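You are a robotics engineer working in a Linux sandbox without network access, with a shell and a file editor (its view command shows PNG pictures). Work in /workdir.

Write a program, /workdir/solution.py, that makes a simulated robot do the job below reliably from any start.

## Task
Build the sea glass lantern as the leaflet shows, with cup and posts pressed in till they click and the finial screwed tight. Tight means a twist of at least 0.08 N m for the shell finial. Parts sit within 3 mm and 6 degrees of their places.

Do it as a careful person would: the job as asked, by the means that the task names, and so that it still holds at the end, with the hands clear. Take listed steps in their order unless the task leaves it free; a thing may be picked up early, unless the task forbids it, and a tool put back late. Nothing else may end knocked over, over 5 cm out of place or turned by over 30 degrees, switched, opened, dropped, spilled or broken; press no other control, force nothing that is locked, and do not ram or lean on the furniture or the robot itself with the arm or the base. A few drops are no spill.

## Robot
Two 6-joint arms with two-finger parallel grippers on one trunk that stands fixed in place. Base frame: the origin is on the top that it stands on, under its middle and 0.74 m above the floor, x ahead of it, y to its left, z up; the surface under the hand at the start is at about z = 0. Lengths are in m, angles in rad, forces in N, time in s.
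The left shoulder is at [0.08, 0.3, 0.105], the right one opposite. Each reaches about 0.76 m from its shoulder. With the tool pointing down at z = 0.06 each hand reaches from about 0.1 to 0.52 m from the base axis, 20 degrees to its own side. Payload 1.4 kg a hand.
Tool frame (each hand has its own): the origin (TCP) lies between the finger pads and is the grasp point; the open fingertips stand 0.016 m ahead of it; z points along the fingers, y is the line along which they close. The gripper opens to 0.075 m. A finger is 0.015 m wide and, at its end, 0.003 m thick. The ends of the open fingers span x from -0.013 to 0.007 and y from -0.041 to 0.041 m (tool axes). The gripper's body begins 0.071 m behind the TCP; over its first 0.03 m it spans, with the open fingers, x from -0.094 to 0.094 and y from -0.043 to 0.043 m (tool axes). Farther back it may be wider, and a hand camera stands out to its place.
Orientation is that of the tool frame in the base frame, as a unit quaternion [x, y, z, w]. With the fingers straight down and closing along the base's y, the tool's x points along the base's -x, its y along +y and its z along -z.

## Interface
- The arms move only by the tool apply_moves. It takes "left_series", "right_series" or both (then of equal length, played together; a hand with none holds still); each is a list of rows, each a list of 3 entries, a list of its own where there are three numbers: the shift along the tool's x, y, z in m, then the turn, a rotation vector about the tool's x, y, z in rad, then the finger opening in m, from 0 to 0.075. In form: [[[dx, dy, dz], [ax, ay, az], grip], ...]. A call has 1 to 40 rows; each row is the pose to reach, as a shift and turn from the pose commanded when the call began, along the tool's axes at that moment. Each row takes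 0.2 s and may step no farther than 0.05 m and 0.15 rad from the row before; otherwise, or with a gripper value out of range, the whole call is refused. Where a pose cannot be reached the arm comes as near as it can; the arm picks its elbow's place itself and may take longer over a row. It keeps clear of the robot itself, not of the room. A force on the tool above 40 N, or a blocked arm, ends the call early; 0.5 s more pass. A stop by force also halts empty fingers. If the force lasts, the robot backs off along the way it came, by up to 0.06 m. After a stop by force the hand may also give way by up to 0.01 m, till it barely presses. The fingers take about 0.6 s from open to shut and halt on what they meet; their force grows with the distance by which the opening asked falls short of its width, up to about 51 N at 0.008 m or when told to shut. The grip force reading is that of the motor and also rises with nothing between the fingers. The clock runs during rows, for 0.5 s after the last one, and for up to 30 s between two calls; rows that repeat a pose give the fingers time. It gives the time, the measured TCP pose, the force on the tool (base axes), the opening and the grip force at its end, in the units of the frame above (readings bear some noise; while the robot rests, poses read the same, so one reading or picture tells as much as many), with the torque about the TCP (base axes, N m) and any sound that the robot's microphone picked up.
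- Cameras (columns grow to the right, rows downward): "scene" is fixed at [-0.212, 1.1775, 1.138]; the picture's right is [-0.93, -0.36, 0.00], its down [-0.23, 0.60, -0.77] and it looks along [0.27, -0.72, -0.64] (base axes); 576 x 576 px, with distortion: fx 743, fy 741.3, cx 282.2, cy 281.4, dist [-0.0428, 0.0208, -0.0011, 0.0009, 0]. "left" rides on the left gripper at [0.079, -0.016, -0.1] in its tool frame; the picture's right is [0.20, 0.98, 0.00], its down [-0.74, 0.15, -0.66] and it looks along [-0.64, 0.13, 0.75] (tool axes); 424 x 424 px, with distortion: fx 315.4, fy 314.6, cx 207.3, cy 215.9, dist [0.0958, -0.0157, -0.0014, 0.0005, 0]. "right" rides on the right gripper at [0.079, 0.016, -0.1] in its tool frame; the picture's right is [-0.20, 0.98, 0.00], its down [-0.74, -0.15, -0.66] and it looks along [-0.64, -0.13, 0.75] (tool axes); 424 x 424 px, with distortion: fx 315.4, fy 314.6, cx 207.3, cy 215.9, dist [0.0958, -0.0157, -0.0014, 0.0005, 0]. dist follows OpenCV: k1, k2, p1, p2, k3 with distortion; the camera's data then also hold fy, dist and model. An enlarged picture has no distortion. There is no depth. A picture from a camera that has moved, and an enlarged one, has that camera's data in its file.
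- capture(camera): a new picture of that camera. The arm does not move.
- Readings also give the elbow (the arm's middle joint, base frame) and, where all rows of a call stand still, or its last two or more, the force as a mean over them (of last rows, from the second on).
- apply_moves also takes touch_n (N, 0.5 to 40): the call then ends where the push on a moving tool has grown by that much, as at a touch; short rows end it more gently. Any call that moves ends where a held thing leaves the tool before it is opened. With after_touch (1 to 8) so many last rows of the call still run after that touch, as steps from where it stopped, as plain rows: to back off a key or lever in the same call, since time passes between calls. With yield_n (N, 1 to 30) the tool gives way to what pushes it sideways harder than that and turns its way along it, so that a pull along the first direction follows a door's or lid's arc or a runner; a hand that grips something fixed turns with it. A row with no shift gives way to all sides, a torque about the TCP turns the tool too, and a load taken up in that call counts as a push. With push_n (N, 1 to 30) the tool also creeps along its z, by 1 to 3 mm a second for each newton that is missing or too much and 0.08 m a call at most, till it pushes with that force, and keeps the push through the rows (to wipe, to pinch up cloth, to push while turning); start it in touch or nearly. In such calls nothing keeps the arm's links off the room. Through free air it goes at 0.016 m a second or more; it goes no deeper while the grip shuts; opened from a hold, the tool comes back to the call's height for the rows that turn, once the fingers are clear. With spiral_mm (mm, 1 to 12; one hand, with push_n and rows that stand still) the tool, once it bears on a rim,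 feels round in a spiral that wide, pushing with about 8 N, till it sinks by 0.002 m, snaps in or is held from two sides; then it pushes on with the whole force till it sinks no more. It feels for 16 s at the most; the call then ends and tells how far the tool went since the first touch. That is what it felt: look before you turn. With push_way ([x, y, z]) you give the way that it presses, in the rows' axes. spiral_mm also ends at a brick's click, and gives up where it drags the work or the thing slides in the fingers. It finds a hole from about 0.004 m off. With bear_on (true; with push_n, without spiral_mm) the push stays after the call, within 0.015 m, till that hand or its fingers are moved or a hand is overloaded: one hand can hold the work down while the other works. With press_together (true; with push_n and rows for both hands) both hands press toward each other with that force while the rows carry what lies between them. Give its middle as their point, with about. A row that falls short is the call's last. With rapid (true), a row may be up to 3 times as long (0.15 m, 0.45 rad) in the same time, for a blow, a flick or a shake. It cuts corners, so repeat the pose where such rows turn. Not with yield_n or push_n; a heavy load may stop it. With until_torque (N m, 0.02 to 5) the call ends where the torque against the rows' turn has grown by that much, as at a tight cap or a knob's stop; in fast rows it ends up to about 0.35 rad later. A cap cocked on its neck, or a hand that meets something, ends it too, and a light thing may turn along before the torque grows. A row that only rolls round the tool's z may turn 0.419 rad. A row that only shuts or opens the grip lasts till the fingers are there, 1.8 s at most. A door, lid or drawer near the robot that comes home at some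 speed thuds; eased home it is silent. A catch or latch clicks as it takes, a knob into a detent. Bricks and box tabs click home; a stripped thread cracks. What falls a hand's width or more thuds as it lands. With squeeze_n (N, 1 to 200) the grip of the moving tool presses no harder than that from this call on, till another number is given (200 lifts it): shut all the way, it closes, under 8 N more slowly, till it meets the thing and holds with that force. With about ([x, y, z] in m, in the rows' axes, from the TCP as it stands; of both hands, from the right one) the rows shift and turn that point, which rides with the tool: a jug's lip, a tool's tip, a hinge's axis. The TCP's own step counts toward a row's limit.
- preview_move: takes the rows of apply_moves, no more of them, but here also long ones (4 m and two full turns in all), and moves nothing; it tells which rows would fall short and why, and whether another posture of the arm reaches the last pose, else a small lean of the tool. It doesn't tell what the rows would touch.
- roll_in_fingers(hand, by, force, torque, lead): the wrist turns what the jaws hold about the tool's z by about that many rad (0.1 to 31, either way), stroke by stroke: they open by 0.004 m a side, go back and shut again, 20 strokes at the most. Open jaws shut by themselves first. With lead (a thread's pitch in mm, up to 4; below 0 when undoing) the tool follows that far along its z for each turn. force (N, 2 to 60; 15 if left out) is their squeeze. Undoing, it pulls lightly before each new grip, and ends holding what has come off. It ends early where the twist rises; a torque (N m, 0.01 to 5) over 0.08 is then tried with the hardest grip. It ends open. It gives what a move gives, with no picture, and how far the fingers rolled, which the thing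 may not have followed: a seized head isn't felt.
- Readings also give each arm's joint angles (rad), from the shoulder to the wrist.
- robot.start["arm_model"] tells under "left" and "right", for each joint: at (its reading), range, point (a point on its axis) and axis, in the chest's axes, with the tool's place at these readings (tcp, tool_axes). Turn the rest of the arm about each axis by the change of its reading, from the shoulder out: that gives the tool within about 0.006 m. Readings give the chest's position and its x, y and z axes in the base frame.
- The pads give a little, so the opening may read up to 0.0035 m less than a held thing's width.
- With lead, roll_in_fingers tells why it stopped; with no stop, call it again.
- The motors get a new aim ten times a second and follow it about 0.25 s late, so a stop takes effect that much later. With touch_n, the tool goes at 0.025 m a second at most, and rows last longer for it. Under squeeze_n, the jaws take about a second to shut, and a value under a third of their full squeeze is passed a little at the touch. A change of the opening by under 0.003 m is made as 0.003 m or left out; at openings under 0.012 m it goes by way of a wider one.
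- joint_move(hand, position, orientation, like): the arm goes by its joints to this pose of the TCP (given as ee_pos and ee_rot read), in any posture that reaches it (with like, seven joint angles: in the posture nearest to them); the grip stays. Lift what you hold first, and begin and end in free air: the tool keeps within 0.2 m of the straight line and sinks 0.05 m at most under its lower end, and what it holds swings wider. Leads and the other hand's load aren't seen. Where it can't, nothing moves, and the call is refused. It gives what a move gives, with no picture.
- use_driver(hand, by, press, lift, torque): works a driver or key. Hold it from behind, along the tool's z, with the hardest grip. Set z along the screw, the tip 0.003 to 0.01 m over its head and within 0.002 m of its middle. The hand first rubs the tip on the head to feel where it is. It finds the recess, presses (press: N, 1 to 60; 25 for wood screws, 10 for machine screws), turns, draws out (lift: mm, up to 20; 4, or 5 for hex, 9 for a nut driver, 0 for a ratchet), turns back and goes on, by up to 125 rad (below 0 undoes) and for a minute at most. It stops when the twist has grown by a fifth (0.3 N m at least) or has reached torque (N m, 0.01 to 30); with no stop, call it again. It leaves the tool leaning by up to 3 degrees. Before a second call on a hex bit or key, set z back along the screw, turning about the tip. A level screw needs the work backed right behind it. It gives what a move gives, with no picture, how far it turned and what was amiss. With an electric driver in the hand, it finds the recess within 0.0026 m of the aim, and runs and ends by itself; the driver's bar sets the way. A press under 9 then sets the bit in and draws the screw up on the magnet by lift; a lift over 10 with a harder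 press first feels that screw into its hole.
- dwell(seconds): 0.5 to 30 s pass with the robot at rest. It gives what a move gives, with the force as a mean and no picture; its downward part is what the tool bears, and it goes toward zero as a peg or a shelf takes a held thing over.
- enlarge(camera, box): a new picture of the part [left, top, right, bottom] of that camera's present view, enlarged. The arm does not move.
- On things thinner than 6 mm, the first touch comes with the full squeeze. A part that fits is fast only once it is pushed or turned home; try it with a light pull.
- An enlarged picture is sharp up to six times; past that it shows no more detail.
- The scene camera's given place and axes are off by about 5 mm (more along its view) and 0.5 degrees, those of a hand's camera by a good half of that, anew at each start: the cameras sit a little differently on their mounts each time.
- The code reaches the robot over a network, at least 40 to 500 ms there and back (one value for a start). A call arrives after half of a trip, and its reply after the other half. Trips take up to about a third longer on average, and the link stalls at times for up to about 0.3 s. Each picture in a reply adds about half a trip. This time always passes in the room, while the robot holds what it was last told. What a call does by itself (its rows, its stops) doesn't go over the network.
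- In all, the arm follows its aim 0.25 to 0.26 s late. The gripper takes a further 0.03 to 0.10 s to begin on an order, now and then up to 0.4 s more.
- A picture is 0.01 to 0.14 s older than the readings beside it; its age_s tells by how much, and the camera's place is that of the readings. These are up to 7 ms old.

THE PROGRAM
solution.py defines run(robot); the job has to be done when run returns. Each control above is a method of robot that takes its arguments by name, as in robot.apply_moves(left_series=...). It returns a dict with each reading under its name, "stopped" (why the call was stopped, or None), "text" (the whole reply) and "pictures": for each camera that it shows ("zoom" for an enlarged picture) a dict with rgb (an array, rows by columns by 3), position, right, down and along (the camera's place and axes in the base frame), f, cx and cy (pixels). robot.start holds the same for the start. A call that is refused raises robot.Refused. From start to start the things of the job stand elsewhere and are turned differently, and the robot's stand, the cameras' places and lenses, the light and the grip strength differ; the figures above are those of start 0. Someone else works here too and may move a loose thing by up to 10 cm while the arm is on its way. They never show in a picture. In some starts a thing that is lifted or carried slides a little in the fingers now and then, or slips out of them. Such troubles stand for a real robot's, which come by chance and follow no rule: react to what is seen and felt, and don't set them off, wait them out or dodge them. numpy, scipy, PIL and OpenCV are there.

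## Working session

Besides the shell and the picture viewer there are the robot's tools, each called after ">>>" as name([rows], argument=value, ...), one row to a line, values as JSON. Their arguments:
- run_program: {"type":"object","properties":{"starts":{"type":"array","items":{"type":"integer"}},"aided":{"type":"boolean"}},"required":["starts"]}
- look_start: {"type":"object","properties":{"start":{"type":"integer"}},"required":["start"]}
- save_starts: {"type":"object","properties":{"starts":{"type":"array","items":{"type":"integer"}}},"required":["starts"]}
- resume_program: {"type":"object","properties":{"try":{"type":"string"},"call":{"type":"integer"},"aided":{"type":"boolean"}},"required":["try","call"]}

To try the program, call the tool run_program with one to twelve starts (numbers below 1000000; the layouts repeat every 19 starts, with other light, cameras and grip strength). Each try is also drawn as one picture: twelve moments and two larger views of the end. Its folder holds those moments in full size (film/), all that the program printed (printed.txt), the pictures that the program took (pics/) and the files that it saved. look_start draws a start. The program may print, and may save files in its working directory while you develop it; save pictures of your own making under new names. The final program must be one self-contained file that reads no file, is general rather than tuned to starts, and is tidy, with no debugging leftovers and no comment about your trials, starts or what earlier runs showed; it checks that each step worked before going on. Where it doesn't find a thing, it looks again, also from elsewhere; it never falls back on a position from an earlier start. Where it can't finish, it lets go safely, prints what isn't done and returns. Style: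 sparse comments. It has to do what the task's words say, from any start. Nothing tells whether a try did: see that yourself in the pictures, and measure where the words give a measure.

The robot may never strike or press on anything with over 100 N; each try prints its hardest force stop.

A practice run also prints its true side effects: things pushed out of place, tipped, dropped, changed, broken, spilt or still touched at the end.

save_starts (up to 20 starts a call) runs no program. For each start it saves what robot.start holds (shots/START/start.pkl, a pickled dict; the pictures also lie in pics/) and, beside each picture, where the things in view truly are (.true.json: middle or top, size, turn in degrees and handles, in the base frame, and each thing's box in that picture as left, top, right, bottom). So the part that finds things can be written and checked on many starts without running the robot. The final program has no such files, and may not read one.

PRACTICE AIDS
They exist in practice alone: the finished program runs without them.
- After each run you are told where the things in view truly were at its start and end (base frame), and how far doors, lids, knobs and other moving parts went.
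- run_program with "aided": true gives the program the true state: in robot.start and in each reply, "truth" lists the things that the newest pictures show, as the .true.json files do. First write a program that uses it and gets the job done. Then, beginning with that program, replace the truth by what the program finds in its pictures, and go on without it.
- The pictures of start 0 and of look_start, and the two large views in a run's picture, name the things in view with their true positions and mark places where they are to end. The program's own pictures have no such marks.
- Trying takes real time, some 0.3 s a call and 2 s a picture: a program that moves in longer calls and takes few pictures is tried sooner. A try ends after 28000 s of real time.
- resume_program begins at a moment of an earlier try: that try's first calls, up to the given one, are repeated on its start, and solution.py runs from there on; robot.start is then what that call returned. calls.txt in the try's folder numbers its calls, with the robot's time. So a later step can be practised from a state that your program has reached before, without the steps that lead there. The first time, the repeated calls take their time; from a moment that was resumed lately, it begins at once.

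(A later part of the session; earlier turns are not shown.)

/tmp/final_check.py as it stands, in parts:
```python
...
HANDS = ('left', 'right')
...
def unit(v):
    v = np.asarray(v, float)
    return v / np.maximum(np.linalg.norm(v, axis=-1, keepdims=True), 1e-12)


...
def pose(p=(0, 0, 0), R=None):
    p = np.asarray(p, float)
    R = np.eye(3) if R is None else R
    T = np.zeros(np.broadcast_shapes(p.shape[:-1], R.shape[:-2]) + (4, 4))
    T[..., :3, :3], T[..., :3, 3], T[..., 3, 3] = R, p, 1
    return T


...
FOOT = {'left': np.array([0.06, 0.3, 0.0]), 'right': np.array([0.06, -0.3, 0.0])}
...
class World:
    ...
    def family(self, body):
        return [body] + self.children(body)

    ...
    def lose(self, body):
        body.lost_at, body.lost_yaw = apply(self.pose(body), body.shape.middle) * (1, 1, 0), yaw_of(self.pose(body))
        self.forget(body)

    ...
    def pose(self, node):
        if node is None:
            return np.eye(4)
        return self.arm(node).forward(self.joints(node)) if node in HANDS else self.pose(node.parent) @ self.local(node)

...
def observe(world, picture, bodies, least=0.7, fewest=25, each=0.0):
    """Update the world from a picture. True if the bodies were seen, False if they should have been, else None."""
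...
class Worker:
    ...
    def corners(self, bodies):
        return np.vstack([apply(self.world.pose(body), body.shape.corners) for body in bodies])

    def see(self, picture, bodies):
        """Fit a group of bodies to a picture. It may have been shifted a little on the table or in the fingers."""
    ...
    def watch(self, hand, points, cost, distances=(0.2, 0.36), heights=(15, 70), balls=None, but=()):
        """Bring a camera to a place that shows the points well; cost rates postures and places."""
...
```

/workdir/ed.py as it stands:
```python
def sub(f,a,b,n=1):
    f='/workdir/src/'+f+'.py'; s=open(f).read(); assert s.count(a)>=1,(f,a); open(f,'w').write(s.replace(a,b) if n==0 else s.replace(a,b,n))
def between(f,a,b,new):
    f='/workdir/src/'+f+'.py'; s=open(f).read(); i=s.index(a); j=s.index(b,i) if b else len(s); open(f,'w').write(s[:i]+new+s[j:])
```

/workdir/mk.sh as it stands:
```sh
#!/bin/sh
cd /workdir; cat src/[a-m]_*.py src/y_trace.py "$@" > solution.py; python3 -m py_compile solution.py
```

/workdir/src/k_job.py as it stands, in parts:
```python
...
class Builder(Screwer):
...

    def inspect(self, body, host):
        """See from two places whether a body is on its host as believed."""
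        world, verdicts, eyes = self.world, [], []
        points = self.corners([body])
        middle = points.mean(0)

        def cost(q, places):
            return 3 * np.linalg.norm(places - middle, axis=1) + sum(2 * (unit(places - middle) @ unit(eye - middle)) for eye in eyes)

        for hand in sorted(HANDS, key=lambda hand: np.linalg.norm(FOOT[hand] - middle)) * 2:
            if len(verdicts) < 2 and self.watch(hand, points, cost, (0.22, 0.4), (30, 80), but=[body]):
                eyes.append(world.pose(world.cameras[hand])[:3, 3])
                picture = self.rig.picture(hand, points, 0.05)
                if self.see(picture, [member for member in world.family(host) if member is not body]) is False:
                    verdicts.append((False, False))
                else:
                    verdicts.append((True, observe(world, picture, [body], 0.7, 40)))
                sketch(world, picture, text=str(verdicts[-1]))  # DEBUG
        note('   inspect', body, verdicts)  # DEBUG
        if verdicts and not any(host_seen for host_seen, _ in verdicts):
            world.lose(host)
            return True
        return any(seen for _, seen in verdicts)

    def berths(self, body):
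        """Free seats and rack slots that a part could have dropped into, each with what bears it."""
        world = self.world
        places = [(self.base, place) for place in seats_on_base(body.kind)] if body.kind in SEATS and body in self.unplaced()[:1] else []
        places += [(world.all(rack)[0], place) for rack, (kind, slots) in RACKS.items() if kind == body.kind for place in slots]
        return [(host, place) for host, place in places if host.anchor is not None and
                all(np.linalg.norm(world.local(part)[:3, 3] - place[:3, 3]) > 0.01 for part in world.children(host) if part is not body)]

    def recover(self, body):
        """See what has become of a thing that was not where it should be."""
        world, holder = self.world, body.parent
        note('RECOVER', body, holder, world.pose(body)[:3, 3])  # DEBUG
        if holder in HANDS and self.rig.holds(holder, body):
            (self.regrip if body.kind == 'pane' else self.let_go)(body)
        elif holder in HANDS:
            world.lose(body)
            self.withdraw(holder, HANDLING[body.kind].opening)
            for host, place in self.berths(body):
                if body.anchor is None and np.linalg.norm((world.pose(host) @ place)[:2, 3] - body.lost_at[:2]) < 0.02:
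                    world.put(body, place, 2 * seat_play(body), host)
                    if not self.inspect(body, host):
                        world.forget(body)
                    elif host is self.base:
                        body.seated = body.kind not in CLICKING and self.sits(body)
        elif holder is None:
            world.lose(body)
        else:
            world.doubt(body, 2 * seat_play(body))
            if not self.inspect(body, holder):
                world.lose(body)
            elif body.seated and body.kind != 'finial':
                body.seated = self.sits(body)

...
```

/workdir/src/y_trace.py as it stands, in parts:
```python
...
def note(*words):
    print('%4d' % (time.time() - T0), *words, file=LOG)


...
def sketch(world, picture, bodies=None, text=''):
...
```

View /workdir/pics/v.png

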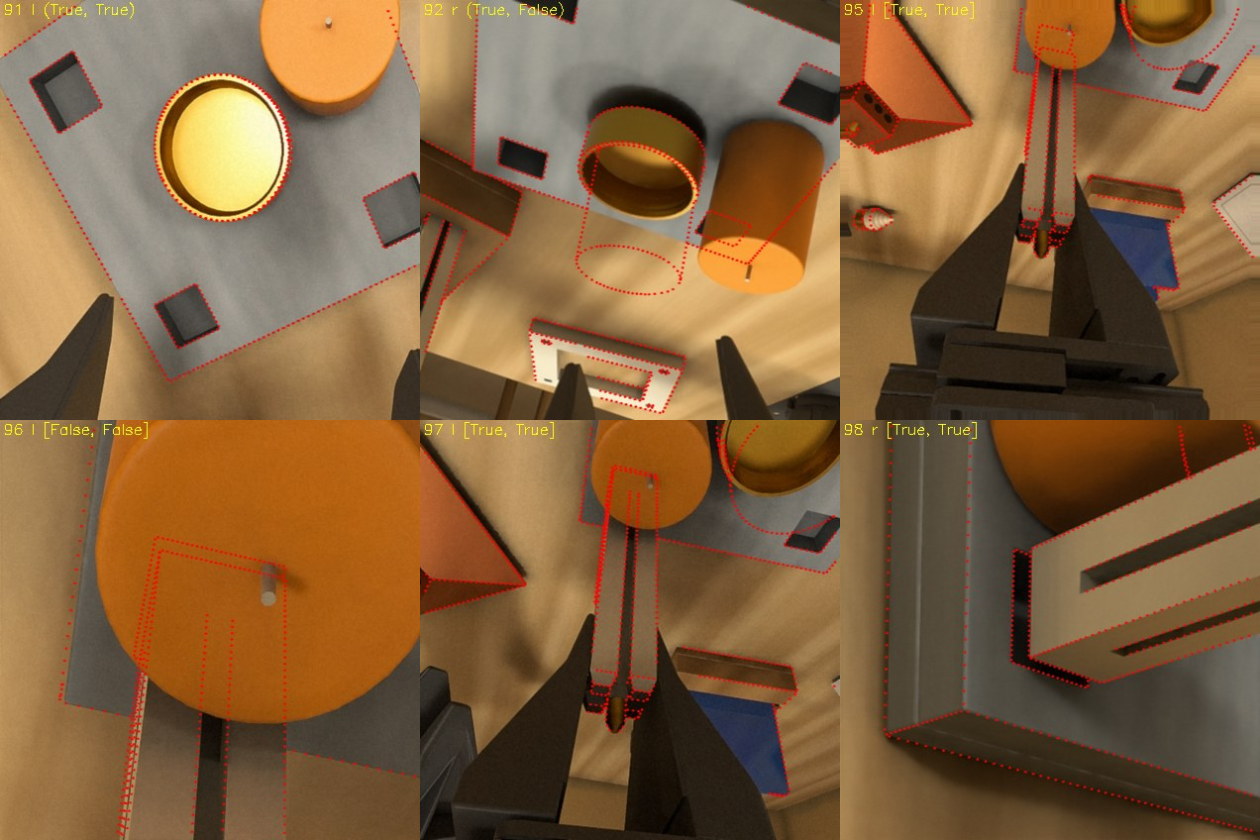

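```bash
cd /workdir && awk '$1>=395 && $1<=640' runs/039_start110/log.txt | cut -c1-200 | grep -v "see [0-9]" | head -170
```

```text
 395    aimed [-0.1  -0.05 14.39  1.19  0.84 -1.72]
 396    down to 12.0 [ 0.5  -0.76 13.93 -0.22 -4.03 -2.24] [3.1, -1.3, 1.5]
 398    down to 8.0 [ 0.04 -0.7  12.74 -9.33  4.39  2.74] [2.1, -1.4, 3.0]
 400    down to 4.0 [ -0.94  -1.66  11.74 -18.85   3.2    2.33] [-2.7, 4.2, 5.1]
 408    sight left [True, True] [ -0.88  -1.93  23.6  -10.26  -0.07   0.42] +-4.42
 409    sight scene [True, True] [-0.56 -0.05 25.05  0.55 -2.27 -2.4 ] +-0.33
 410    sight right [True, True] [-0.49 -0.22 25.07  0.96 -2.71 -7.85] +-0.14
 414    sight left [True, True] [-0.67  0.56 16.44  2.03  5.14  3.91] +-0.45
 416    sight right [True, True] [-0.78  0.54 16.5   1.65  4.67  0.16] +-0.19
 417    aimed [ 0.26 -0.05 15.12 -0.99 -4.    0.15]
 419    down to 12.0 [-0.66 -0.66 13.84 -2.66 -0.75 -3.98] [1.0, -0.7, 3.7]
 421    down to 8.0 [-0.91 -0.95 13.53 -3.69  2.25 -0.37] [1.6, 0.5, 6.0]
 428    sight left [True, True] [ 0.19  0.64 19.07  2.15  1.24  5.97] +-4.26
 429    sight right [True, True] [-0.25 -0.36 18.29 -1.33  0.86 -2.98] +-0.26
 434    aimed [ 0.09  0.19 15.56  2.04  1.26  0.75]
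 435    down to 12.0 [ 0.5  -0.69 13.85  0.06 -0.65  0.1 ] [1.7, -1.2, 2.7]
 437    down to 8.0 [ 0.48 -0.88 13.59 -5.3  -5.18 -0.36] [3.2, -1.7, 6.9]
 443    sight left [True, True] [ -2.12  -2.05  17.96 -16.1   14.28  -2.66] +-4.26
 444    sight right [True, True] [-2.17 -0.58 16.31  1.39 12.93 -6.47] +-0.27
 454    aimed [-0.24 -1.18 15.14 -0.54 -2.25 -1.97]
 456    down to 12.0 [-0.41 -0.61 12.42  2.57  3.44  7.42] [1.0, 0.3, 3.7]
 458    down to 8.0 [-0.58 -0.69 12.23  2.62  3.38  5.77] [1.4, 0.4, 3.2]
 460    down to 4.0 [ -2.93  -2.64  11.49 -14.25   1.11  -3.55] [-2.2, 3.4, 4.1]
 469    again post 0.99 n174 s7 True
 469    sight left [True, True] [ 0.82 -0.27 30.42  0.41 -8.83  6.39] +-5.81
 473    sight scene [True, True] [ 0.85  1.38 26.94  7.95 -9.91  2.01] +-0.37
 475    sight right [True, True] [  1.49   0.67  24.23   2.37 -13.14  -2.36] +-0.13
 479    sight left [True, True] [-1.33  0.45 17.38  1.72  2.89  3.32] +-0.47
 480    sight right [True, True] [-1.52  0.46 16.68  2.84  3.05 -1.17] +-0.19
 489    aimed [-0.91  0.2  15.22  2.81  2.3  -0.64]
 491    down to 12.0 [-0.46 -0.47 14.42  0.87  1.17 -1.12] [3.9, -3.5, 2.4]
 493    down to 8.0 [-0.53 -0.49 14.23 -5.99 -5.28 -1.36] [2.9, -1.5, 4.4]
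 500    sight left [True, True] [ 0.26 -0.23 17.75  2.11  2.8   6.63] +-4.23
 502    sight scene [True, True] [ 0.16 -0.06 17.24  6.21  2.26  3.72] +-0.28
 503    sight right [True, True] [ 0.1  -0.09 17.42  4.45  1.18 -1.19] +-0.12
 509    aimed [ 0.39 -1.34 15.19  0.9  -0.93  0.73]
 511    down to 12.0 [ 0.63 -0.87 14.46 -1.9   5.07 -0.24] [1.6, -0.5, 1.8]
 513    down to 8.0 [ 0.62 -1.2  14.16 -7.85  5.89 13.83] [2.5, -0.5, 6.9]
 520    sight left [True, None] [ 3.35  1.42 18.33 -1.82 -6.01  0.2 ] +-4.36
 521    sight scene [True, True] [ 2.86  2.38 16.82  5.56 -2.65 -4.2 ] +-0.47
 523    sight right [True, True] [ 2.71  2.41 17.15  2.61 -4.18 -9.89] +-0.13
 529    aimed [ 1.49  2.69 15.86  1.01 -0.99 -0.06]
 531    down to 12.0 [ 3.19 -0.66 14.94 -9.2  -8.98 -4.72] [2.9, -1.6, 4.3]
 533    down to 8.0 [  3.38  -0.12  14.45 -19.47  -1.82   1.2 ] [1.5, -0.2, 4.0]
 538 TROUBLE the post would not go into its place
 538 CHECKPOINT trouble304 call 304
 538    hover [-0.78  0.46  1.4   0.54 -0.71 -0.62] tilt 56 [0.79]
 541    sight left [True, True] [ 0.39  1.3  28.14  8.34 -2.69 -7.14] +-4.20
 542    sight scene [True, True] [ 0.43  0.08 28.31 -0.84 -3.31 -7.6 ] +-0.17
 544    sight right [True, True] [ 0.35  0.42 29.22  5.   -2.63 -5.53] +-0.11
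 548    sight left [True, True] [-0.18  0.58 16.11  0.27  5.99  6.37] +-0.39
 550    sight right [True, True] [-0.29  0.86 16.05  0.45  5.86  4.35] +-0.18
 552    aimed [-0.01  0.58 15.05  0.36  2.3   1.74]
 553    down to 12.0 [ 0.   -0.   12.66  0.19 -2.66 -1.65] [-1.5, 1.9, 1.9]
 556    down to 8.0 [ 0.26 -0.1  12.44  0.25 -2.4   0.29] [1.3, 0.7, 4.3]
 558    down to 4.0 [ -1.81  -2.04  12.   -11.88   2.19  -1.49] [2.5, 0.7, 7.4]
 564    sight left [True, True] [ 1.19 -0.   22.14 -6.92  1.45 12.28] +-4.34
 565    sight scene [True, True] [ 1.04  0.21 20.93  0.    0.97  9.4 ] +-0.28
 567    sight right [True, True] [ 0.65  0.54 22.89  1.73  1.7   3.25] +-0.12
 571    sight left [True, True] [-2.4   0.4  16.42  6.39  1.79 -0.91] +-0.41
 572    sight right [True, True] [-2.48  0.17 16.53  5.13  0.86 -4.47] +-0.15
 574    aimed [ 0.21  0.1  14.98 -2.81  0.   -0.78]
 576    down to 12.0 [-0.14 -0.06 13.55 -3.11  2.1   2.1 ] [0.6, 0.6, 3.2]
 578    down to 8.0 [-0.18 -0.26 13.14 -4.28  0.95  1.28] [-2.8, 3.2, 3.1]
 584    sight left [True, True] [-0.89  0.91 16.25  5.    7.52  7.76] +-4.19
 585    sight right [True, True] [-1.08  0.65 16.48  2.09  6.97  1.03] +-0.24
 589    aimed [ 0.5   0.31 15.86 -0.84 -3.48 -2.15]
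 590    down to 12.0 [-0.69 -0.38 12.65 -2.05  3.86 -2.08] [1.8, -0.2, 1.0]
 592    down to 8.0 [0.23 0.45 8.9  2.15 2.16 1.45] [0.4, -0.4, 1.4]
 595    down to 4.0 [ 0.44  0.23  2.63  4.85  4.61 -0.3 ] [1.1, -0.7, 2.4]
 597    down to 0.0 [ 0.16 -0.11  2.61 -2.65  3.05  6.69] [2.6, -1.1, 3.4]
 601    call 224 left  None heard: snap
 601    press 10 [1.4, -0.2, 14.4] True
 605    seated [ -1.13  -1.2    0.81 -10.67   2.05  -1.49] [1.2, 0.0, 5.1]
 610    verify [ 0.23 -0.26  2.47 -3.61 -3.81 -7.29]
 610 CHECKPOINT left7 call 346
 610 take pane right tilt 31 [ 0.04  0.18  1.83  0.6  -0.05 -0.09] 
 618    miss [-0.8   0.02 -0.92  2.34 -5.12 -1.89] gap 2.1 59.9
 625    hold 121 True pane 1.00 n108 s19 [  8.64   0.07  18.08   2.05 -15.8    3.18] 0.0021
 625 TROUBLE the pane was not where it should be
 625 CHECKPOINT trouble354 call 354
 625 RECOVER pane right [ 0.45 -0.29  0.03]
 630 regrip [ 0.18 -0.02  0.  ]
```

```bash
cd /workdir && cat src/h_work.py && grep -n "def lose" -A22 src/c_world.py && grep -n "def forget" -A16 src/c_world.py
```

```text
# ---------------------------------------------------------------- handling things

BUMPED = spread(0.008, 0, 0, 5)
SLIDING = np.array([0.0015, 0.0002, 0.0015, 0.005, 0.04, 0.005])
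SLID = np.array([0.004, 0.0006, 0.004, 0.02, 0.04, 0.02])
LOOSE = 0.013
SET_DOWN = spread(0.003, 0.0003, 0.3, 3)


class Worker:
    """Looks at things, takes them and sets them down."""

    def __init__(self, robot):
        self.rig = Rig(robot)
        self.world, self.random = self.rig.world, np.random.default_rng(0)

    def known(self, kind):
        return [body for body in self.world.things() if body.kind == kind]

    def corners(self, bodies):
        return np.vstack([apply(self.world.pose(body), body.shape.corners) for body in bodies])

    def see(self, picture, bodies):
        """Fit a group of bodies to a picture. It may have been shifted a little on the table or in the fingers."""
        world, root = self.world, bodies[0]
        seen = observe(world, picture, bodies)
        if seen is not None:  # DEBUG
            note('   see', picture.number, picture.camera, '%s %.2f n%d s%.0f' % world.last, 'OK' if seen else 'NO')  # DEBUG
        if seen is False and root.parent in HANDS:
            seen = self.see_slid(picture, root)
            note('   again', '%s %.2f n%d s%.0f' % world.last, seen)  # DEBUG
        elif seen is False and root.parent is None:
            P = world.P.copy()
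            world.doubt(root, BUMPED, flat_pose(*world.pose(root)[:3, 3]))
            seen = bool(observe(world, picture, bodies, 0.8, 90))
            world.P = world.P if seen else P
            note('   again', '%s %.2f n%d s%.0f' % world.last, seen)  # DEBUG
        return seen

    def see_slid(self, picture, body):
        """Try the ways in which a held body can have slid and swung between the pads, and keep the best fit."""
        world = self.world
        x, P, local = world.x, world.P, world.local(body)
        down, fits = -world.pose(body.parent)[2, :3] * (1, 0, 1), [(-np.inf, x, P, body.anchor)]
        for swing, drop in itertools.product((0, 0.1, -0.1, 0.2, -0.2), np.arange(-2, 5) * 0.008):
            world.x, world.P = x.copy(), P.copy()
            world.put(body, pose(drop * down, axis_turn(1, swing)) @ local, SLID, body.parent, np.eye(4))
            if observe(world, picture, [body], 0.85, 90):
                fits.append((evidence(world, picture, body) - 80 * abs(swing) - 100 * abs(drop), world.x, world.P, body.anchor))
        _, world.x, world.P, body.anchor = max(fits, key=lambda fit: fit[0])
        return len(fits) > 1

    def look(self, camera, *groups, points=None, margin=0.012):
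        """Take a picture of groups of bodies and fit each group in turn."""
        points = self.corners(sum(groups, [])) if points is None else points
        picture = self.rig.picture(camera, points, margin)
        seen = [self.see(picture, group) for group in groups]
        sketch(self.world, picture, text=str(seen))  # DEBUG
        return seen

    def in_view(self, camera, points, but=()):
        eye, lens = self.world.pose(self.world.cameras[camera]), self.rig.lenses[camera]
        ahead = apply(inverse(eye), points)[:, 2] > 0.05
        return ahead & lens.shows(lens.pixels(eye, points), 10) & ~self.world.hidden(points, camera, eye[:3, 3], but)

    def park(self, hand):
        if np.abs(self.world.joints(hand) - home(hand)).max() > 0.1:
            self.rig.travel(hand, home(hand))

    def swept(self, hand, postures):
        """Balls that fill the arm in all these postures."""
        balls, radii = arm_balls(self.world.arm(hand), np.asarray(postures), OPEN)
        balls = np.c_[balls.reshape(-1, 3), np.tile(radii, len(balls))]
        return balls[balls[:, 3] > 0.005]

    def make_way(self, hand, postures):
        """If the other arm is near these postures, send it home, or farther aside."""
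        world, idle, swept = self.world, other(hand), self.swept(hand, postures)
        if Room(world, idle, skip=world.things(), balls=swept).clearance(world.joints(idle))[0] < 0.015:
            outward = 1 if idle == 'left' else -1
            berths = home(idle) + [(outward * swing, -rise, 0, 0, 0, 0) for rise in (0, 0.3, 0.6) for swing in (0, 0.4, 0.8, 1.2)]
            self.rig.travel(idle, berths[np.minimum(Room(world, idle, balls=swept).clearance(berths), 0.025).argmax()])

    def go(self, hand, q, later=()):
        self.make_way(hand, [q, *later])
        try:
            cut = self.rig.travel(hand, q)
        except NoWay:
            self.park(other(hand))
            cut = self.rig.travel(hand, q)
        if cut:
            raise Failed(f'the {hand} arm was stopped on its way')

    def watch(self, hand, points, cost, distances=(0.2, 0.36), heights=(15, 70), balls=None, but=()):
        """Bring a camera to a place that shows the points well; cost rates postures and places."""
        world = self.world
        q, eyes = vantages(world, hand, np.mean(points, 0), distances, heights, self.random)
        costs = cost(q, eyes) + 0.1 * np.linalg.norm((q - world.joints(hand)) * JOINT_COST, axis=1)
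        order = np.argsort(costs)[:200]
        order = order[Room(world, hand, balls=balls).clearance(q[order]) > 0.025][:30] if len(order) else order
        hidden = [world.hidden(points, hand, eyes[k], but, [other(hand)]).mean() for k in order]
        for k in order[np.argsort(costs[order] + 3 * np.array(hidden))][:3]:
            try:
                return not self.rig.travel(hand, q[k])
            except NoWay:
                continue
        return False

    def take(self, body, grasp):
        """Go to the body, look again, grip it and lift it."""
        world, rig, hand, handling = self.world, self.rig, grasp.hand, HANDLING[body.kind]

        def target():
            return skewed(body.shape, world.pose(body), grasp.skew) @ grasp.tool

        note('take', body, hand, 'tilt %.0f' % (tilt_of(target() @ pose(R=DOWN)) / DEGREE), grasp.postures[1], grasp.skew or '')  # DEBUG
        body.grasps.append(grasp)
        rig.grip[hand] = handling.opening
        self.go(hand, grasp.postures[0], grasp.postures)
        if not self.look(hand, world.family(body.root), points=self.corners([body]), margin=0.03)[0]:
            raise Astray(body)
        stopped = rig.slide(hand, backed_off(target(), 0.03))
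        seen = self.look(hand, world.family(body.root), points=self.corners([body]), margin=0.02)[0]
        if stopped or seen is False or rig.slide(hand, target(), 0.3):
            self.withdraw(hand, handling.opening)
            raise Astray(body)
        rig.nudge(hand, target(), within=0.0009, tries=3)
        miss = difference(inverse(target()) @ world.pose(hand), np.eye(4))
        if np.linalg.norm(miss[:3]) < 0.007:
            rig.set_grip(hand, 0.0, squeeze_n=handling.squeeze)
        note('   miss', miss * 1000, 'gap %.1f' % (world.gap[hand] * 1000), rig.reply[hand + '_grasp_force'])  # DEBUG
        if not rig.holds(hand, body):
            self.withdraw(hand, handling.opening)
            raise Astray(body)
        local = inverse(grasp.tool @ nudged(np.eye(4), miss * (1, 0, 1, 0, 1, 0)))
        # A part may slide in the fingers, so it is lifted well clear of its slot.
        rise = handling.entry + HOVER if body.root.kind == 'base' else handling.lift + 0.02 * (body.root.kind in RACKS)
        world.put(body, local, np.array([0.0012, 0.0005, 0.0012, 0.012, 0.03, 0.012]) * (1 + 5 * abs(grasp.skew)), hand, np.eye(4))
        if handling.lift:
            self.lift(hand, rise)

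    def slide_in_reach(self, hand, T, pace=0.4):
        """Move the tool straight toward a pose, as far as the arm reaches."""
        way = line(self.world.pose(hand), T, 8)
        reached = np.cumprod(self.world.arm(hand).reach(way[1:])[1] > 0.01 - LIMIT_ROOM).sum()
        self.rig.slide(hand, way[reached], pace)

    def lift(self, hand, by):
        self.slide_in_reach(hand, shifted(self.world.pose(hand), by * UP), 0.25)

    def touch_down(self, hand, most):
        """Lower the hand till what it holds rests on something."""
        tool = self.world.pose(hand)
        for depth in np.arange(0.006, most, 0.006):
            self.slide_in_reach(hand, shifted(tool, -depth * UP), 0.2)
            if self.world.pose(hand)[2, 3] > tool[2, 3] - depth + 0.005:
                break
        self.rig.relax(hand)

    def withdraw(self, hand, opening):
        self.rig.set_grip(hand, opening)
        self.slide_in_reach(hand, backed_off(self.world.pose(hand)))

    def release(self, body, parent, local, sigmas):
        hand = body.parent
        self.world.put(body, local, sigmas, parent, flat_pose(*local[:3, 3]))
        body.checked = True
        self.withdraw(hand, HANDLING[body.kind].opening)

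    def vacant(self, spots, room, but=None, foot=0.05):
        world = self.world
        gaps = [thing.shape.distance(apply(inverse(world.pose(thing)), spots)) for thing in world.things() if thing is not but]
        gaps += [np.linalg.norm(spots - place, axis=1) - foot for place in (*FOOT.values(), POLE[0, :3])]
        return (np.min(gaps, 0) > room) & world.on_table(spots) & (spots[:, 1] > world.wall)

    def free_spots(self, body):
        """Places on the table with room for the body, the roomy and near ones first."""
        world, here = self.world, self.world.pose(body)[:3, 3] * (1, 1, 0)
        spots = np.vstack([apply(world.pose(body), body.shape.middle) * (1, 1, 0),
                           list(itertools.product(np.arange(0.14, 0.46, 0.04), np.arange(-0.38, 0.39, 0.04), [0]))])
        spots = spots[self.vacant(spots + 0.01 * UP, body.shape.radius + 0.002, body, foot=0.07)]
        cramped, chosen = ~self.vacant(spots + 0.01 * UP, body.shape.radius + 0.02, body, foot=0.12), []
        for spot in spots[np.argsort(np.linalg.norm(spots - here, axis=1) + 0.3 * cramped)]:
            if all(np.linalg.norm(spot - taken) > 0.1 for taken in chosen):
                chosen.append(spot)
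        return chosen[:6]

    def set_down(self, body, rest):
        """Put a held body on the table."""
        world, rig, hand = self.world, self.rig, body.parent
        tool = rest @ inverse(world.local(body))
        self.go(hand, world.arm(hand).solve(shifted(tool, 0.03 * UP)))
        world.doubt(body, SLIDING, np.eye(4))
        self.look(hand, [body])
        tool = rest @ inverse(world.local(body))
        rig.slide(hand, shifted(tool, 0.003 * UP), 0.25)
        rig.creep(hand, shifted(tool, -0.002 * UP))
        self.release(body, None, rest, SET_DOWN)
        if not self.look(hand, [body], margin=0.03)[0]:
            raise Astray(body)

    def check_hold(self, pane):
        """See that a pane has not slid far in the fingers. Little but its corners shows that, so nearly all of its edges have to fit."""
        world = self.world
        world.doubt(pane, SLIDING, np.eye(4))
        picture = self.rig.picture(pane.parent, self.corners([pane]), 0.02)
        seen = observe(world, picture, [pane], 0.96) or self.see_slid(picture, pane) or observe(world, picture, [pane])
        note('   hold', picture.number, seen, '%s %.2f n%d s%.0f' % world.last, difference(world.local(pane) @ pane.grasps[-1].tool, np.eye(4)) * 1000, world.gap[pane.parent])  # DEBUG
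        sketch(world, picture, text=str(seen))  # DEBUG
        if seen is False or np.linalg.norm((world.local(pane) @ pane.grasps[-1].tool)[:3, 3]) > 0.015:
            raise Astray(pane)

    def regrip(self, pane):
        """A pane cannot be picked up once it lies flat, so it is stood on the table between loosened fingers and gripped anew."""
        world, rig, hand, tool = self.world, self.rig, pane.parent, pane.grasps[-1].tool
        self.lift(hand, 0.02)
        rests = np.array([flat_pose(*spot, yaw) for spot in self.free_spots(pane) for yaw in np.arange(12) * math.pi / 6]).reshape(-1, 4, 4)
        q, room = world.arm(hand).reach(rests @ tool)
        rests = rests[(room > 0.1) & (Room(world, hand, LOOSE, [pane], ()).clearance(q) > 0.015)]
        grasp = plan_grasp(world, pane, rests, hover=0.04, spare=0.008)
        if not grasp:
            raise Failed('there is no room to grip the pane anew')
        note('regrip', rests[grasp.goal][:3, 3])  # DEBUG
        self.go(hand, grasp.postures[2], grasp.postures)
        self.touch_down(hand, 0.052)
        T = world.pose(pane)
        note('   touched', difference(T, rests[grasp.goal]) * 1000, rig.reply[hand + '_force'], world.gap[hand])  # DEBUG
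        rig.set_grip(hand, LOOSE)
        sketch(world, rig.picture(hand))  # DEBUG
        rig.slide(hand, flat_pose(*T[:2, 3], 0, yaw_of(T)) @ tool, 0.15)
        sketch(world, rig.picture(hand))  # DEBUG
        rig.set_grip(hand, 0.0)
        world.put(pane, inverse(tool), SLID, hand, np.eye(4))
        self.lift(hand, 0.04)

    def relay(self, body, goals):
        """Lay the body down anew, in a pose from which it can be taken to one of the goals."""
        world = self.world
        rests = np.array([flat_pose(*spot, yaw) @ rest for spot in self.free_spots(body) for rest in rests_of(body.kind)[:2]
                          for yaw in np.arange(8) * math.pi / 4]).reshape(-1, 4, 4)
        costs = np.linalg.norm(rests[:, :2, 3] - world.pose(body)[:2, 3], axis=1) + [ease(world, body.kind, rest, goals) for rest in rests]
        rests = rests[np.argsort(costs)[:np.isfinite(costs).sum()]]
        # The closing fingers swing the light finial into line with them, so a tight spot may be reached askew.
        skews = (0.0, 0.15, -0.15, 0.3, -0.3) if body.kind == 'finial' else (0.0,)
        for skew, first in itertools.product(skews, range(0, len(rests), 6)):
            good = [rest for rest in rests[first:first + 6] if plan_grasp(world, body, goals, start=rest)]
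            options = variants(body.shape, np.reshape(good, (-1, 4, 4))).reshape(-1, 4, 4)
            grasp = good and plan_grasp(world, body, options, skew=skew)
            if grasp:
                note('relay', body, options[grasp.goal][:3, 3], options[grasp.goal][:3, 2])  # DEBUG
                if body.parent not in HANDS:
                    self.take(body, grasp)
                return self.set_down(body, options[grasp.goal])
        raise Failed(f'no arm can take the {body} to its place')
177:    def lose(self, body):
178-        body.lost_at, body.lost_yaw = apply(self.pose(body), body.shape.middle) * (1, 1, 0), yaw_of(self.pose(body))
179-        self.forget(body)
180-
181-    def doubt(self, body, sigmas, about=None):
182-        local = self.local(body)
183-        about = local if about is None else about
184-        A = np.zeros((6, 6))
185-        A[:3, :3] = A[3:, 3:] = about[:3, :3]
186-        A[:3, 3:] = np.cross(about[:3, :3].T, local[:3, 3] - about[:3, 3]).T
187-        self.P[body.slot, body.slot] += (A * sigmas ** 2) @ A.T
188-
189-    def local(self, body):
190-        return nudged(body.anchor, self.x[body.slot])
191-
192-    def height(self, body):
193-        return max([body.shape.corners[:, 2].max()] + [apply(self.local(child), child.shape.corners)[:, 2].max() for child in self.children(body)])
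194-
195-    def on_table(self, points):
196-        x, y = FRONT_WALL - points[..., 0], points[..., 1] - self.wall
197-        return (x > 0) & (x < TABLE_SIZE[0]) & (y > -0.1) & (y < TABLE_SIZE[1])
198-
199-    def arm(self, hand):
174:    def forget(self, body):
175-        body.parent, body.anchor, body.checked, body.seated = None, None, False, False
176-
177-    def lose(self, body):
178-        body.lost_at, body.lost_yaw = apply(self.pose(body), body.shape.middle) * (1, 1, 0), yaw_of(self.pose(body))
179-        self.forget(body)
180-
181-    def doubt(self, body, sigmas, about=None):
182-        local = self.local(body)
183-        about = local if about is None else about
184-        A = np.zeros((6, 6))
185-        A[:3, :3] = A[3:, 3:] = about[:3, :3]
186-        A[:3, 3:] = np.cross(about[:3, :3].T, local[:3, 3] - about[:3, 3]).T
187-        self.P[body.slot, body.slot] += (A * sigmas ** 2) @ A.T
188-
189-    def local(self, body):
190-        return nudged(body.anchor, self.x[body.slot])
```

```bash
cd /workdir && cp -r src old/src_039 && cat > /tmp/e1.py <<'EOF'
from ed import *
between('k_job', "    def inspect(self, body, host):", "    def berths(self, body):", '''    def inspect(self, body, host):
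        """Look from several sides whether a body is on its host as believed. Gives the views for it, less those against it."""
        world, hosts_seen, verdicts, eyes = self.world, [], [], []
        points = self.corners([body])
        middle = points.mean(0)

        def cost(q, places):
            # From straight above, a part and its empty seat look alike.
            ways = unit(places - middle)
            return 3 * np.linalg.norm(places - middle, axis=1) + 2 * ways[:, 2] ** 2 + sum(ways @ unit(eye - middle) for eye in eyes)

        for hand in sorted(HANDS, key=lambda hand: np.linalg.norm(FOOT[hand] - middle)) * 2:
            if max(verdicts.count(True), verdicts.count(False)) < 2 and self.watch(hand, points, cost, (0.22, 0.4), (25, 70), but=[body]):
                eyes.append(world.pose(world.cameras[hand])[:3, 3])
                picture = self.rig.picture(hand, points, 0.05)
                hosts_seen.append(self.see(picture, [member for member in world.family(host) if member is not body]) is not False)
                verdicts.append(observe(world, picture, [body], 0.7, 40) if hosts_seen[-1] else None)
                sketch(world, picture, text=str((hosts_seen[-1], verdicts[-1])))  # DEBUG
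        note('   inspect', body, hosts_seen, verdicts)  # DEBUG
        if hosts_seen and not any(hosts_seen):
            world.lose(host)
        return verdicts.count(True) - verdicts.count(False)

''')
sub('k_job', "                    if not self.inspect(body, host):\n", "                    if self.inspect(body, host) <= 0:\n")
sub('k_job', "            if not self.inspect(body, holder):\n", "            if self.inspect(body, holder) < 0:\n")
EOF
cat ed.py; python3 /tmp/e1.py 2>&1 || PYTHONPATH=. python3 /tmp/e1.py; sed -n 30,100p src/k_job.py; grep -h "inspect" runs/0[2-3]*/log.txt | awk '{$1="";print}' | sort | uniq -c | sort -rn | head -30
```

```text
def sub(f,a,b,n=1):
    f='/workdir/src/'+f+'.py'; s=open(f).read(); assert s.count(a)>=1,(f,a); open(f,'w').write(s.replace(a,b) if n==0 else s.replace(a,b,n))
def between(f,a,b,new):
    f='/workdir/src/'+f+'.py'; s=open(f).read(); i=s.index(a); j=s.index(b,i) if b else len(s); open(f,'w').write(s[:i]+new+s[j:])
            if body.kind != 'base' and room.clearance(posture)[0] > 0.01:
                with contextlib.suppress(NoWay):
                    self.go(hand, posture)
                    self.touch_down(hand, height + 0.02)
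                    break
        world.lose(body)
        self.withdraw(hand, HANDLING[body.kind].opening)

    def inspect(self, body, host):
        """Look from several sides whether a body is on its host as believed. Gives the views for it, less those against it."""
        world, hosts_seen, verdicts, eyes = self.world, [], [], []
        points = self.corners([body])
        middle = points.mean(0)

        def cost(q, places):
            # From straight above, a part and its empty seat look alike.
            ways = unit(places - middle)
            return 3 * np.linalg.norm(places - middle, axis=1) + 2 * ways[:, 2] ** 2 + sum(ways @ unit(eye - middle) for eye in eyes)

        for hand in sorted(HANDS, key=lambda hand: np.linalg.norm(FOOT[hand] - middle)) * 2:
            if max(verdicts.count(True), verdicts.count(False)) < 2 and self.watch(hand, points, cost, (0.22, 0.4), (25, 70), but=[body]):
                eyes.append(world.pose(world.cameras[hand])[:3, 3])
                picture = self.rig.picture(hand, points, 0.05)
                hosts_seen.append(self.see(picture, [member for member in world.family(host) if member is not body]) is not False)
                verdicts.append(observe(world, picture, [body], 0.7, 40) if hosts_seen[-1] else None)
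                sketch(world, picture, text=str((hosts_seen[-1], verdicts[-1])))  # DEBUG
        note('   inspect', body, hosts_seen, verdicts)  # DEBUG
        if hosts_seen and not any(hosts_seen):
            world.lose(host)
        return verdicts.count(True) - verdicts.count(False)

    def berths(self, body):
        """Free seats and rack slots that a part could have dropped into, each with what bears it."""
        world = self.world
        places = [(self.base, place) for place in seats_on_base(body.kind)] if body.kind in SEATS and body in self.unplaced()[:1] else []
        places += [(world.all(rack)[0], place) for rack, (kind, slots) in RACKS.items() if kind == body.kind for place in slots]
        return [(host, place) for host, place in places if host.anchor is not None and
                all(np.linalg.norm(world.local(part)[:3, 3] - place[:3, 3]) > 0.01 for part in world.children(host) if part is not body)]

    def recover(self, body):
        """See what has become of a thing that was not where it should be."""
        world, holder = self.world, body.parent
        note('RECOVER', body, holder, world.pose(body)[:3, 3])  # DEBUG
        if holder in HANDS and self.rig.holds(holder, body):
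            (self.regrip if body.kind == 'pane' else self.let_go)(body)
        elif holder in HANDS:
            world.lose(body)
            self.withdraw(holder, HANDLING[body.kind].opening)
            for host, place in self.berths(body):
                if body.anchor is None and np.linalg.norm((world.pose(host) @ place)[:2, 3] - body.lost_at[:2]) < 0.02:
                    world.put(body, place, 2 * seat_play(body), host)
                    if self.inspect(body, host) <= 0:
                        world.forget(body)
                    elif host is self.base:
                        body.seated = body.kind not in CLICKING and self.sits(body)
        elif holder is None:
            world.lose(body)
        else:
            world.doubt(body, 2 * seat_play(body))
            if self.inspect(body, holder) < 0:
                world.lose(body)
            elif body.seated and body.kind != 'finial':
                body.seated = self.sits(body)

    def persist(self, step):
        """Try a step till it works, finding again what goes astray."""
        world, lost = self.world, None
        for tries_left in range(TRIES, -1, -1):
            try:
                if lost:
                    self.recover(lost)
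      7  inspect pane [(True, True), (True, True)]
      2  inspect pane [(True, True), (True, None)]
      1  inspect pane [(True, False), (True, False)]
      1  inspect pane [(False, False), (True, True)]
      1  inspect cup [(True, False), (True, False)]
      1  inspect candle [(True, True), (True, True)]
      1  inspect candle [(True, True), (True, False)]
      1  inspect candle [(True, False), (True, True)]
      1  inspect candle [(True, False), (True, False)]
```

```bash
cd /workdir && ./mk.sh && python3 final.py /tmp/final_check.py && grep -l "inspect candle \[(True, False), (True, True)\]" runs/0[2-3]*/log.txt
```

```text
unused: []
unused in cost {'q'}
unused in cost {'q'}
undefined: []
2418 lines; longest 165 ; over 140: 15
runs/033_start75/log.txt
```

>>> run_program(starts=[113,114,115,116,117,118])

```text
start 113: the program ran to its end; ended at 1100 s after 658 calls; force stops 0; side effects: none; picture: runs/040_start113/film.png
truly, at the start (base frame, m): lantern base middle [0.367, 0.038, 0.017], turned -98.0 degrees; sea glass pane middle [0.42, -0.155, 0.057], turned 7.0 degrees; sea glass pane middle [0.43, -0.235, 0.057], turned 7.0 degrees; sea glass pane middle [0.425, -0.195, 0.057], turned 7.0 degrees; sea glass pane middle [0.435, -0.274, 0.057], turned 7.0 degrees; votive candle middle [0.188, 0.031, 0.025], turned -30.0 degrees; top frame middle [0.237, 0.377, 0.006], turned -75.0 degrees; lantern roof middle [0.162, -0.098, 0.03], turned 40.0 degrees; corner post middle [0.417, 0.334, 0.07], turned -101.0 degrees; corner post middle [0.408, 0.285, 0.07], turned -101.0 degrees; corner post middle [0.399, 0.236, 0.07], turned -101.0 degrees; corner post middle [0.389, 0.187, 0.07], turned -101.0 degrees; pane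 block middle [0.428, -0.215, 0.013], turned -83.0 degrees; post block middle [0.403, 0.26, 0.014], turned -101.0 degrees; lantern leaflet middle [0.608, 0.082, 0.133], turned -90.0 degrees; thumb nut middle [0.545, 0.61, 0.008], turned 90.0 degrees
truly, at the end (base frame, m): lantern base middle [0.325, 0.044, 0.017], turned -82.0 degrees; sea glass pane middle [0.332, -0.003, 0.075], turned 8.0 degrees; sea glass pane middle [0.373, 0.051, 0.075], turned 98.0 degrees; sea glass pane middle [0.319, 0.092, 0.075], turned 8.0 degrees; sea glass pane middle [0.278, 0.038, 0.075], turned 98.0 degrees; top frame middle [0.325, 0.044, 0.132], turned 97.0 degrees; lantern roof middle [0.325, 0.044, 0.16], turned 6.0 degrees; corner post middle [0.284, -0.01, 0.074], turned -172.0 degrees; corner post middle [0.272, 0.086, 0.074], turned -172.0 degrees; corner post middle [0.367, 0.098, 0.074], turned -83.0 degrees; corner post middle [0.379, 0.003, 0.074], turned -172.0 degrees; shell finial middle [0.325, 0.044, 0.202], turned -76.0 degrees; post block middle [0.403, 0.26, 0.014], turned -101.0 degrees; pane block middle [0.428, -0.215, 0.013], turned -83.0 degrees

start 114: the program ran to its end; ended at 984 s after 554 calls; force stops 0; side effects: none; picture: runs/040_start114/film.png
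truly, at the start (base frame, m): lantern base middle [0.213, 0.05, 0.017], turned 94.0 degrees; sea glass pane middle [0.327, -0.299, 0.057], turned -26.0 degrees; sea glass pane middle [0.292, -0.371, 0.057], turned -26.0 degrees; sea glass pane middle [0.31, -0.335, 0.057], turned -26.0 degrees; sea glass pane middle [0.275, -0.407, 0.057], turned -26.0 degrees; votive candle middle [0.386, 0.297, 0.025], turned 121.0 degrees; top frame middle [0.193, 0.246, 0.006], turned 1.0 degrees; lantern roof middle [0.216, -0.125, 0.03], turned -54.0 degrees; corner post middle [0.413, 0.197, 0.07], turned -90.0 degrees; corner post middle [0.413, 0.147, 0.07], turned -90.0 degrees; corner post middle [0.413, 0.097, 0.07], turned -90.0 degrees; corner post middle [0.413, 0.047, 0.07], turned -90.0 degrees; candle cup middle [0.445, -0.032, 0.012], turned 79.0 degrees; shell finial middle [0.441, -0.13, 0.014], turned 75.0 degrees; pane block middle [0.301, -0.353, 0.013], turned -116.0 degrees; post block middle [0.413, 0.122, 0.014], turned -90.0 degrees
truly, at the end (base frame, m): lantern base middle [0.198, 0.053, 0.017], turned 114.0 degrees; sea glass pane middle [0.217, 0.009, 0.075], turned 24.0 degrees; sea glass pane middle [0.241, 0.073, 0.075], turned 114.0 degrees; sea glass pane middle [0.178, 0.096, 0.075], turned 24.0 degrees; top frame middle [0.198, 0.053, 0.132], turned -66.0 degrees; lantern roof middle [0.198, 0.053, 0.16], turned -67.0 degrees; corner post middle [0.135, 0.077, 0.074], turned -156.0 degrees; corner post middle [0.262, 0.028, 0.074], turned -156.0 degrees; corner post middle [0.222, 0.116, 0.074], turned -156.0 degrees; shell finial middle [0.198, 0.053, 0.202], turned -33.0 degrees; pane block middle [0.301, -0.353, 0.013], turned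 -116.0 degrees; post block middle [0.413, 0.122, 0.014], turned -90.0 degrees; lantern leaflet middle [0.619, -0.09, 0.133], turned -90.0 degrees; wick bar middle [0.48, 0.58, 0.007], turned -90.0 degrees

start 115: the program ran to its end; ended at 1188 s after 567 calls; force stops 0; side effects: none; picture: runs/040_start115/film.png
truly, at the start (base frame, m): lantern base middle [0.331, -0.098, 0.017], turned -101.0 degrees; sea glass pane middle [0.449, -0.323, 0.057], turned 1.0 degrees; sea glass pane middle [0.451, -0.403, 0.057], turned 1.0 degrees; sea glass pane middle [0.45, -0.363, 0.057], turned 1.0 degrees; sea glass pane middle [0.452, -0.443, 0.057], turned 1.0 degrees; votive candle middle [0.317, 0.035, 0.025], turned -177.0 degrees; top frame middle [0.294, 0.229, 0.006], turned 45.0 degrees; lantern roof middle [0.322, -0.347, 0.03], turned 0.0 degrees; corner post middle [0.461, 0.186, 0.07], turned -100.0 degrees; corner post middle [0.453, 0.137, 0.07], turned -100.0 degrees; corner post middle [0.444, 0.088, 0.07], turned -100.0 degrees; corner post middle [0.435, 0.039, 0.07], turned -100.0 degrees; candle cup middle [0.152, 0.011, 0.012], turned 44.0 degrees; shell finial middle [0.315, -0.475, 0.014], turned 107.0 degrees; post block middle [0.448, 0.112, 0.014], turned -100.0 degrees; pane block middle [0.451, -0.383, 0.013], turned -89.0 degrees
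truly, at the end (base frame, m): lantern base middle [0.331, -0.098, 0.017], turned -101.0 degrees; sea glass pane middle [0.322, -0.145, 0.075], turned -11.0 degrees; sea glass pane middle [0.379, -0.108, 0.075], turned 79.0 degrees; sea glass pane middle [0.339, -0.051, 0.075], turned -10.0 degrees; sea glass pane middle [0.284, -0.09, 0.075], turned 79.0 degrees; top frame middle [0.331, -0.098, 0.132], turned 79.0 degrees; lantern roof middle [0.331, -0.098, 0.16], turned 78.0 degrees; corner post middle [0.369, -0.154, 0.074], turned -101.0 degrees; corner post middle [0.387, -0.06, 0.074], turned -100.0 degrees; corner post middle [0.275, -0.137, 0.074], turned 169.0 degrees; corner post middle [0.293, -0.042, 0.074], turned 170.0 degrees; shell finial middle [0.331, -0.098, 0.202], turned -94.0 degrees; pane block middle [0.45, -0.382, 0.013], turned -89.0 degrees; post block middle [0.447, 0.113, 0.014], turned -100.0 degrees; lantern leaflet middle [0.619, -0.09, 0.133], turned -90.0 degrees

start 116: the program ran to its end; ended at 1194 s after 616 calls; force stops 0; side effects: none; picture: runs/040_start116/film.png
truly, at the start (base frame, m): lantern base middle [0.203, -0.104, 0.017], turned 6.0 degrees; sea glass pane middle [0.421, -0.287, 0.057], turned 13.0 degrees; sea glass pane middle [0.439, -0.365, 0.057], turned 13.0 degrees; sea glass pane middle [0.43, -0.326, 0.057], turned 13.0 degrees; sea glass pane middle [0.448, -0.404, 0.057], turned 13.0 degrees; votive candle middle [0.24, 0.032, 0.025], turned -134.0 degrees; top frame middle [0.201, 0.213, 0.006], turned 83.0 degrees; lantern roof middle [0.183, -0.277, 0.03], turned -173.0 degrees; corner post middle [0.377, 0.188, 0.07], turned -100.0 degrees; corner post middle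 [0.369, 0.139, 0.07], turned -100.0 degrees; corner post middle [0.36, 0.09, 0.07], turned -100.0 degrees; corner post middle [0.352, 0.04, 0.07], turned -100.0 degrees; candle cup middle [0.408, -0.159, 0.012], turned 162.0 degrees; shell finial middle [0.317, -0.3, 0.014], turned -106.0 degrees; pane block middle [0.435, -0.345, 0.013], turned -77.0 degrees; post block middle [0.364, 0.114, 0.014], turned -100.0 degrees
truly, at the end (base frame, m): lantern base middle [0.203, -0.104, 0.017], turned 6.0 degrees; sea glass pane middle [0.156, -0.108, 0.075], turned 96.0 degrees; sea glass pane middle [0.199, -0.056, 0.075], turned 6.0 degrees; top frame middle [0.203, -0.104, 0.132], turned 5.0 degrees; lantern roof middle [0.203, -0.104, 0.16], turned 94.0 degrees; corner post middle [0.16, -0.156, 0.074], turned -174.0 degrees; corner post middle [0.246, -0.051, 0.074], turned -175.0 degrees; corner post middle [0.151, -0.061, 0.074], turned -174.0 degrees; shell finial middle [0.203, -0.104, 0.202], turned -130.0 degrees; pane block middle [0.434, -0.345, 0.013], turned -77.0 degrees; post block middle [0.364, 0.114, 0.014], turned -100.0 degrees

start 117: the program ran to its end; ended at 1133 s after 575 calls; force stops 0; side effects: none; picture: runs/040_start117/film.png
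truly, at the start (base frame, m): lantern base middle [0.184, -0.022, 0.017], turned -82.0 degrees; sea glass pane middle [0.425, -0.232, 0.057], turned -9.0 degrees; sea glass pane middle [0.412, -0.311, 0.057], turned -9.0 degrees; sea glass pane middle [0.419, -0.271, 0.057], turned -9.0 degrees; sea glass pane middle [0.406, -0.35, 0.057], turned -9.0 degrees; votive candle middle [0.16, 0.22, 0.025], turned 99.0 degrees; top frame middle [0.219, 0.346, 0.006], turned 151.0 degrees; lantern roof middle [0.402, -0.033, 0.03], turned 85.0 degrees; corner post middle [0.456, 0.254, 0.07], turned -109.0 degrees; corner post middle [0.44, 0.206, 0.07], turned -109.0 degrees; corner post middle [0.424, 0.159, 0.07], turned -109.0 degrees; corner post middle [0.408, 0.111, 0.07], turned -109.0 degrees; candle cup middle [0.292, 0.125, 0.012], turned -119.0 degrees; shell finial middle [0.292, -0.211, 0.014], turned -61.0 degrees; pane block middle [0.416, -0.291, 0.013], turned -99.0 degrees; post block middle [0.432, 0.182, 0.014], turned -109.0 degrees
truly, at the end (base frame, m): lantern base middle [0.201, -0.03, 0.017], turned -74.0 degrees; sea glass pane middle [0.155, -0.043, 0.075], turned 106.0 degrees; top frame middle [0.201, -0.03, 0.132], turned 15.0 degrees; lantern roof middle [0.201, -0.03, 0.16], turned 104.0 degrees; corner post middle [0.235, 0.029, 0.074], turned -164.0 degrees; corner post middle [0.142, 0.003, 0.074], turned -164.0 degrees; corner post middle [0.168, -0.089, 0.074], turned -164.0 degrees; shell finial middle [0.201, -0.03, 0.202], turned -49.0 degrees; pane block middle [0.416, -0.291, 0.013], turned -99.0 degrees; post block middle [0.432, 0.183, 0.014], turned -109.0 degrees

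start 118: the program ran to its end; ended at 1203 s after 618 calls; force stops 0; side effects: none; picture: runs/040_start118/film.png
truly, at the start (base frame, m): lantern base middle [0.259, -0.081, 0.017], turned -131.0 degrees; sea glass pane middle [0.442, -0.192, 0.057], turned -1.0 degrees; sea glass pane middle [0.44, -0.272, 0.057], turned -1.0 degrees; sea glass pane middle [0.441, -0.232, 0.057], turned -1.0 degrees; sea glass pane middle [0.439, -0.312, 0.057], turned -1.0 degrees; votive candle middle [0.241, 0.094, 0.025], turned -68.0 degrees; top frame middle [0.218, 0.315, 0.006], turned -3.0 degrees; lantern roof middle [0.282, -0.287, 0.03], turned -2.0 degrees; corner post middle [0.407, 0.208, 0.07], turned -83.0 degrees; corner post middle [0.412, 0.158, 0.07], turned -83.0 degrees; corner post middle [0.418, 0.109, 0.07], turned -83.0 degrees; corner post middle [0.424, 0.059, 0.07], turned -83.0 degrees; candle cup middle [0.442, -0.044, 0.012], turned 89.0 degrees; shell finial middle [0.475, -0.465, 0.014], turned -96.0 degrees; pane block middle [0.44, -0.252, 0.013], turned -91.0 degrees; post block middle [0.415, 0.134, 0.014], turned -83.0 degrees
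truly, at the end (base frame, m): lantern base middle [0.243, -0.071, 0.017], turned -164.0 degrees; sea glass pane middle [0.197, -0.085, 0.075], turned 106.0 degrees; sea glass pane middle [0.229, -0.025, 0.075], turned 16.0 degrees; sea glass pane middle [0.289, -0.058, 0.075], turned 106.0 degrees; sea glass pane middle [0.257, -0.117, 0.075], turned 16.0 degrees; votive candle middle [0.244, -0.072, 0.062], turned -81.0 degrees; top frame middle [0.243, -0.071, 0.132], turned -165.0 degrees; lantern roof middle [0.243, -0.071, 0.16], turned 14.0 degrees; corner post middle [0.184, -0.038, 0.074], turned -164.0 degrees; corner post middle [0.21, -0.131, 0.074], turned -164.0 degrees; corner post middle [0.302, -0.104, 0.074], turned -164.0 degrees; shell finial middle [0.243, -0.071, 0.202], turned -68.0 degrees; pane block middle [0.44, -0.252, 0.013], turned -91.0 degrees; post block middle [0.415, 0.134, 0.014], turned -83.0 degrees; thumb nut middle [0.545, 0.51, 0.008], turned 90.0 degrees; wick bar middle [0.48, 0.58, 0.007], turned -90.0 degrees
```

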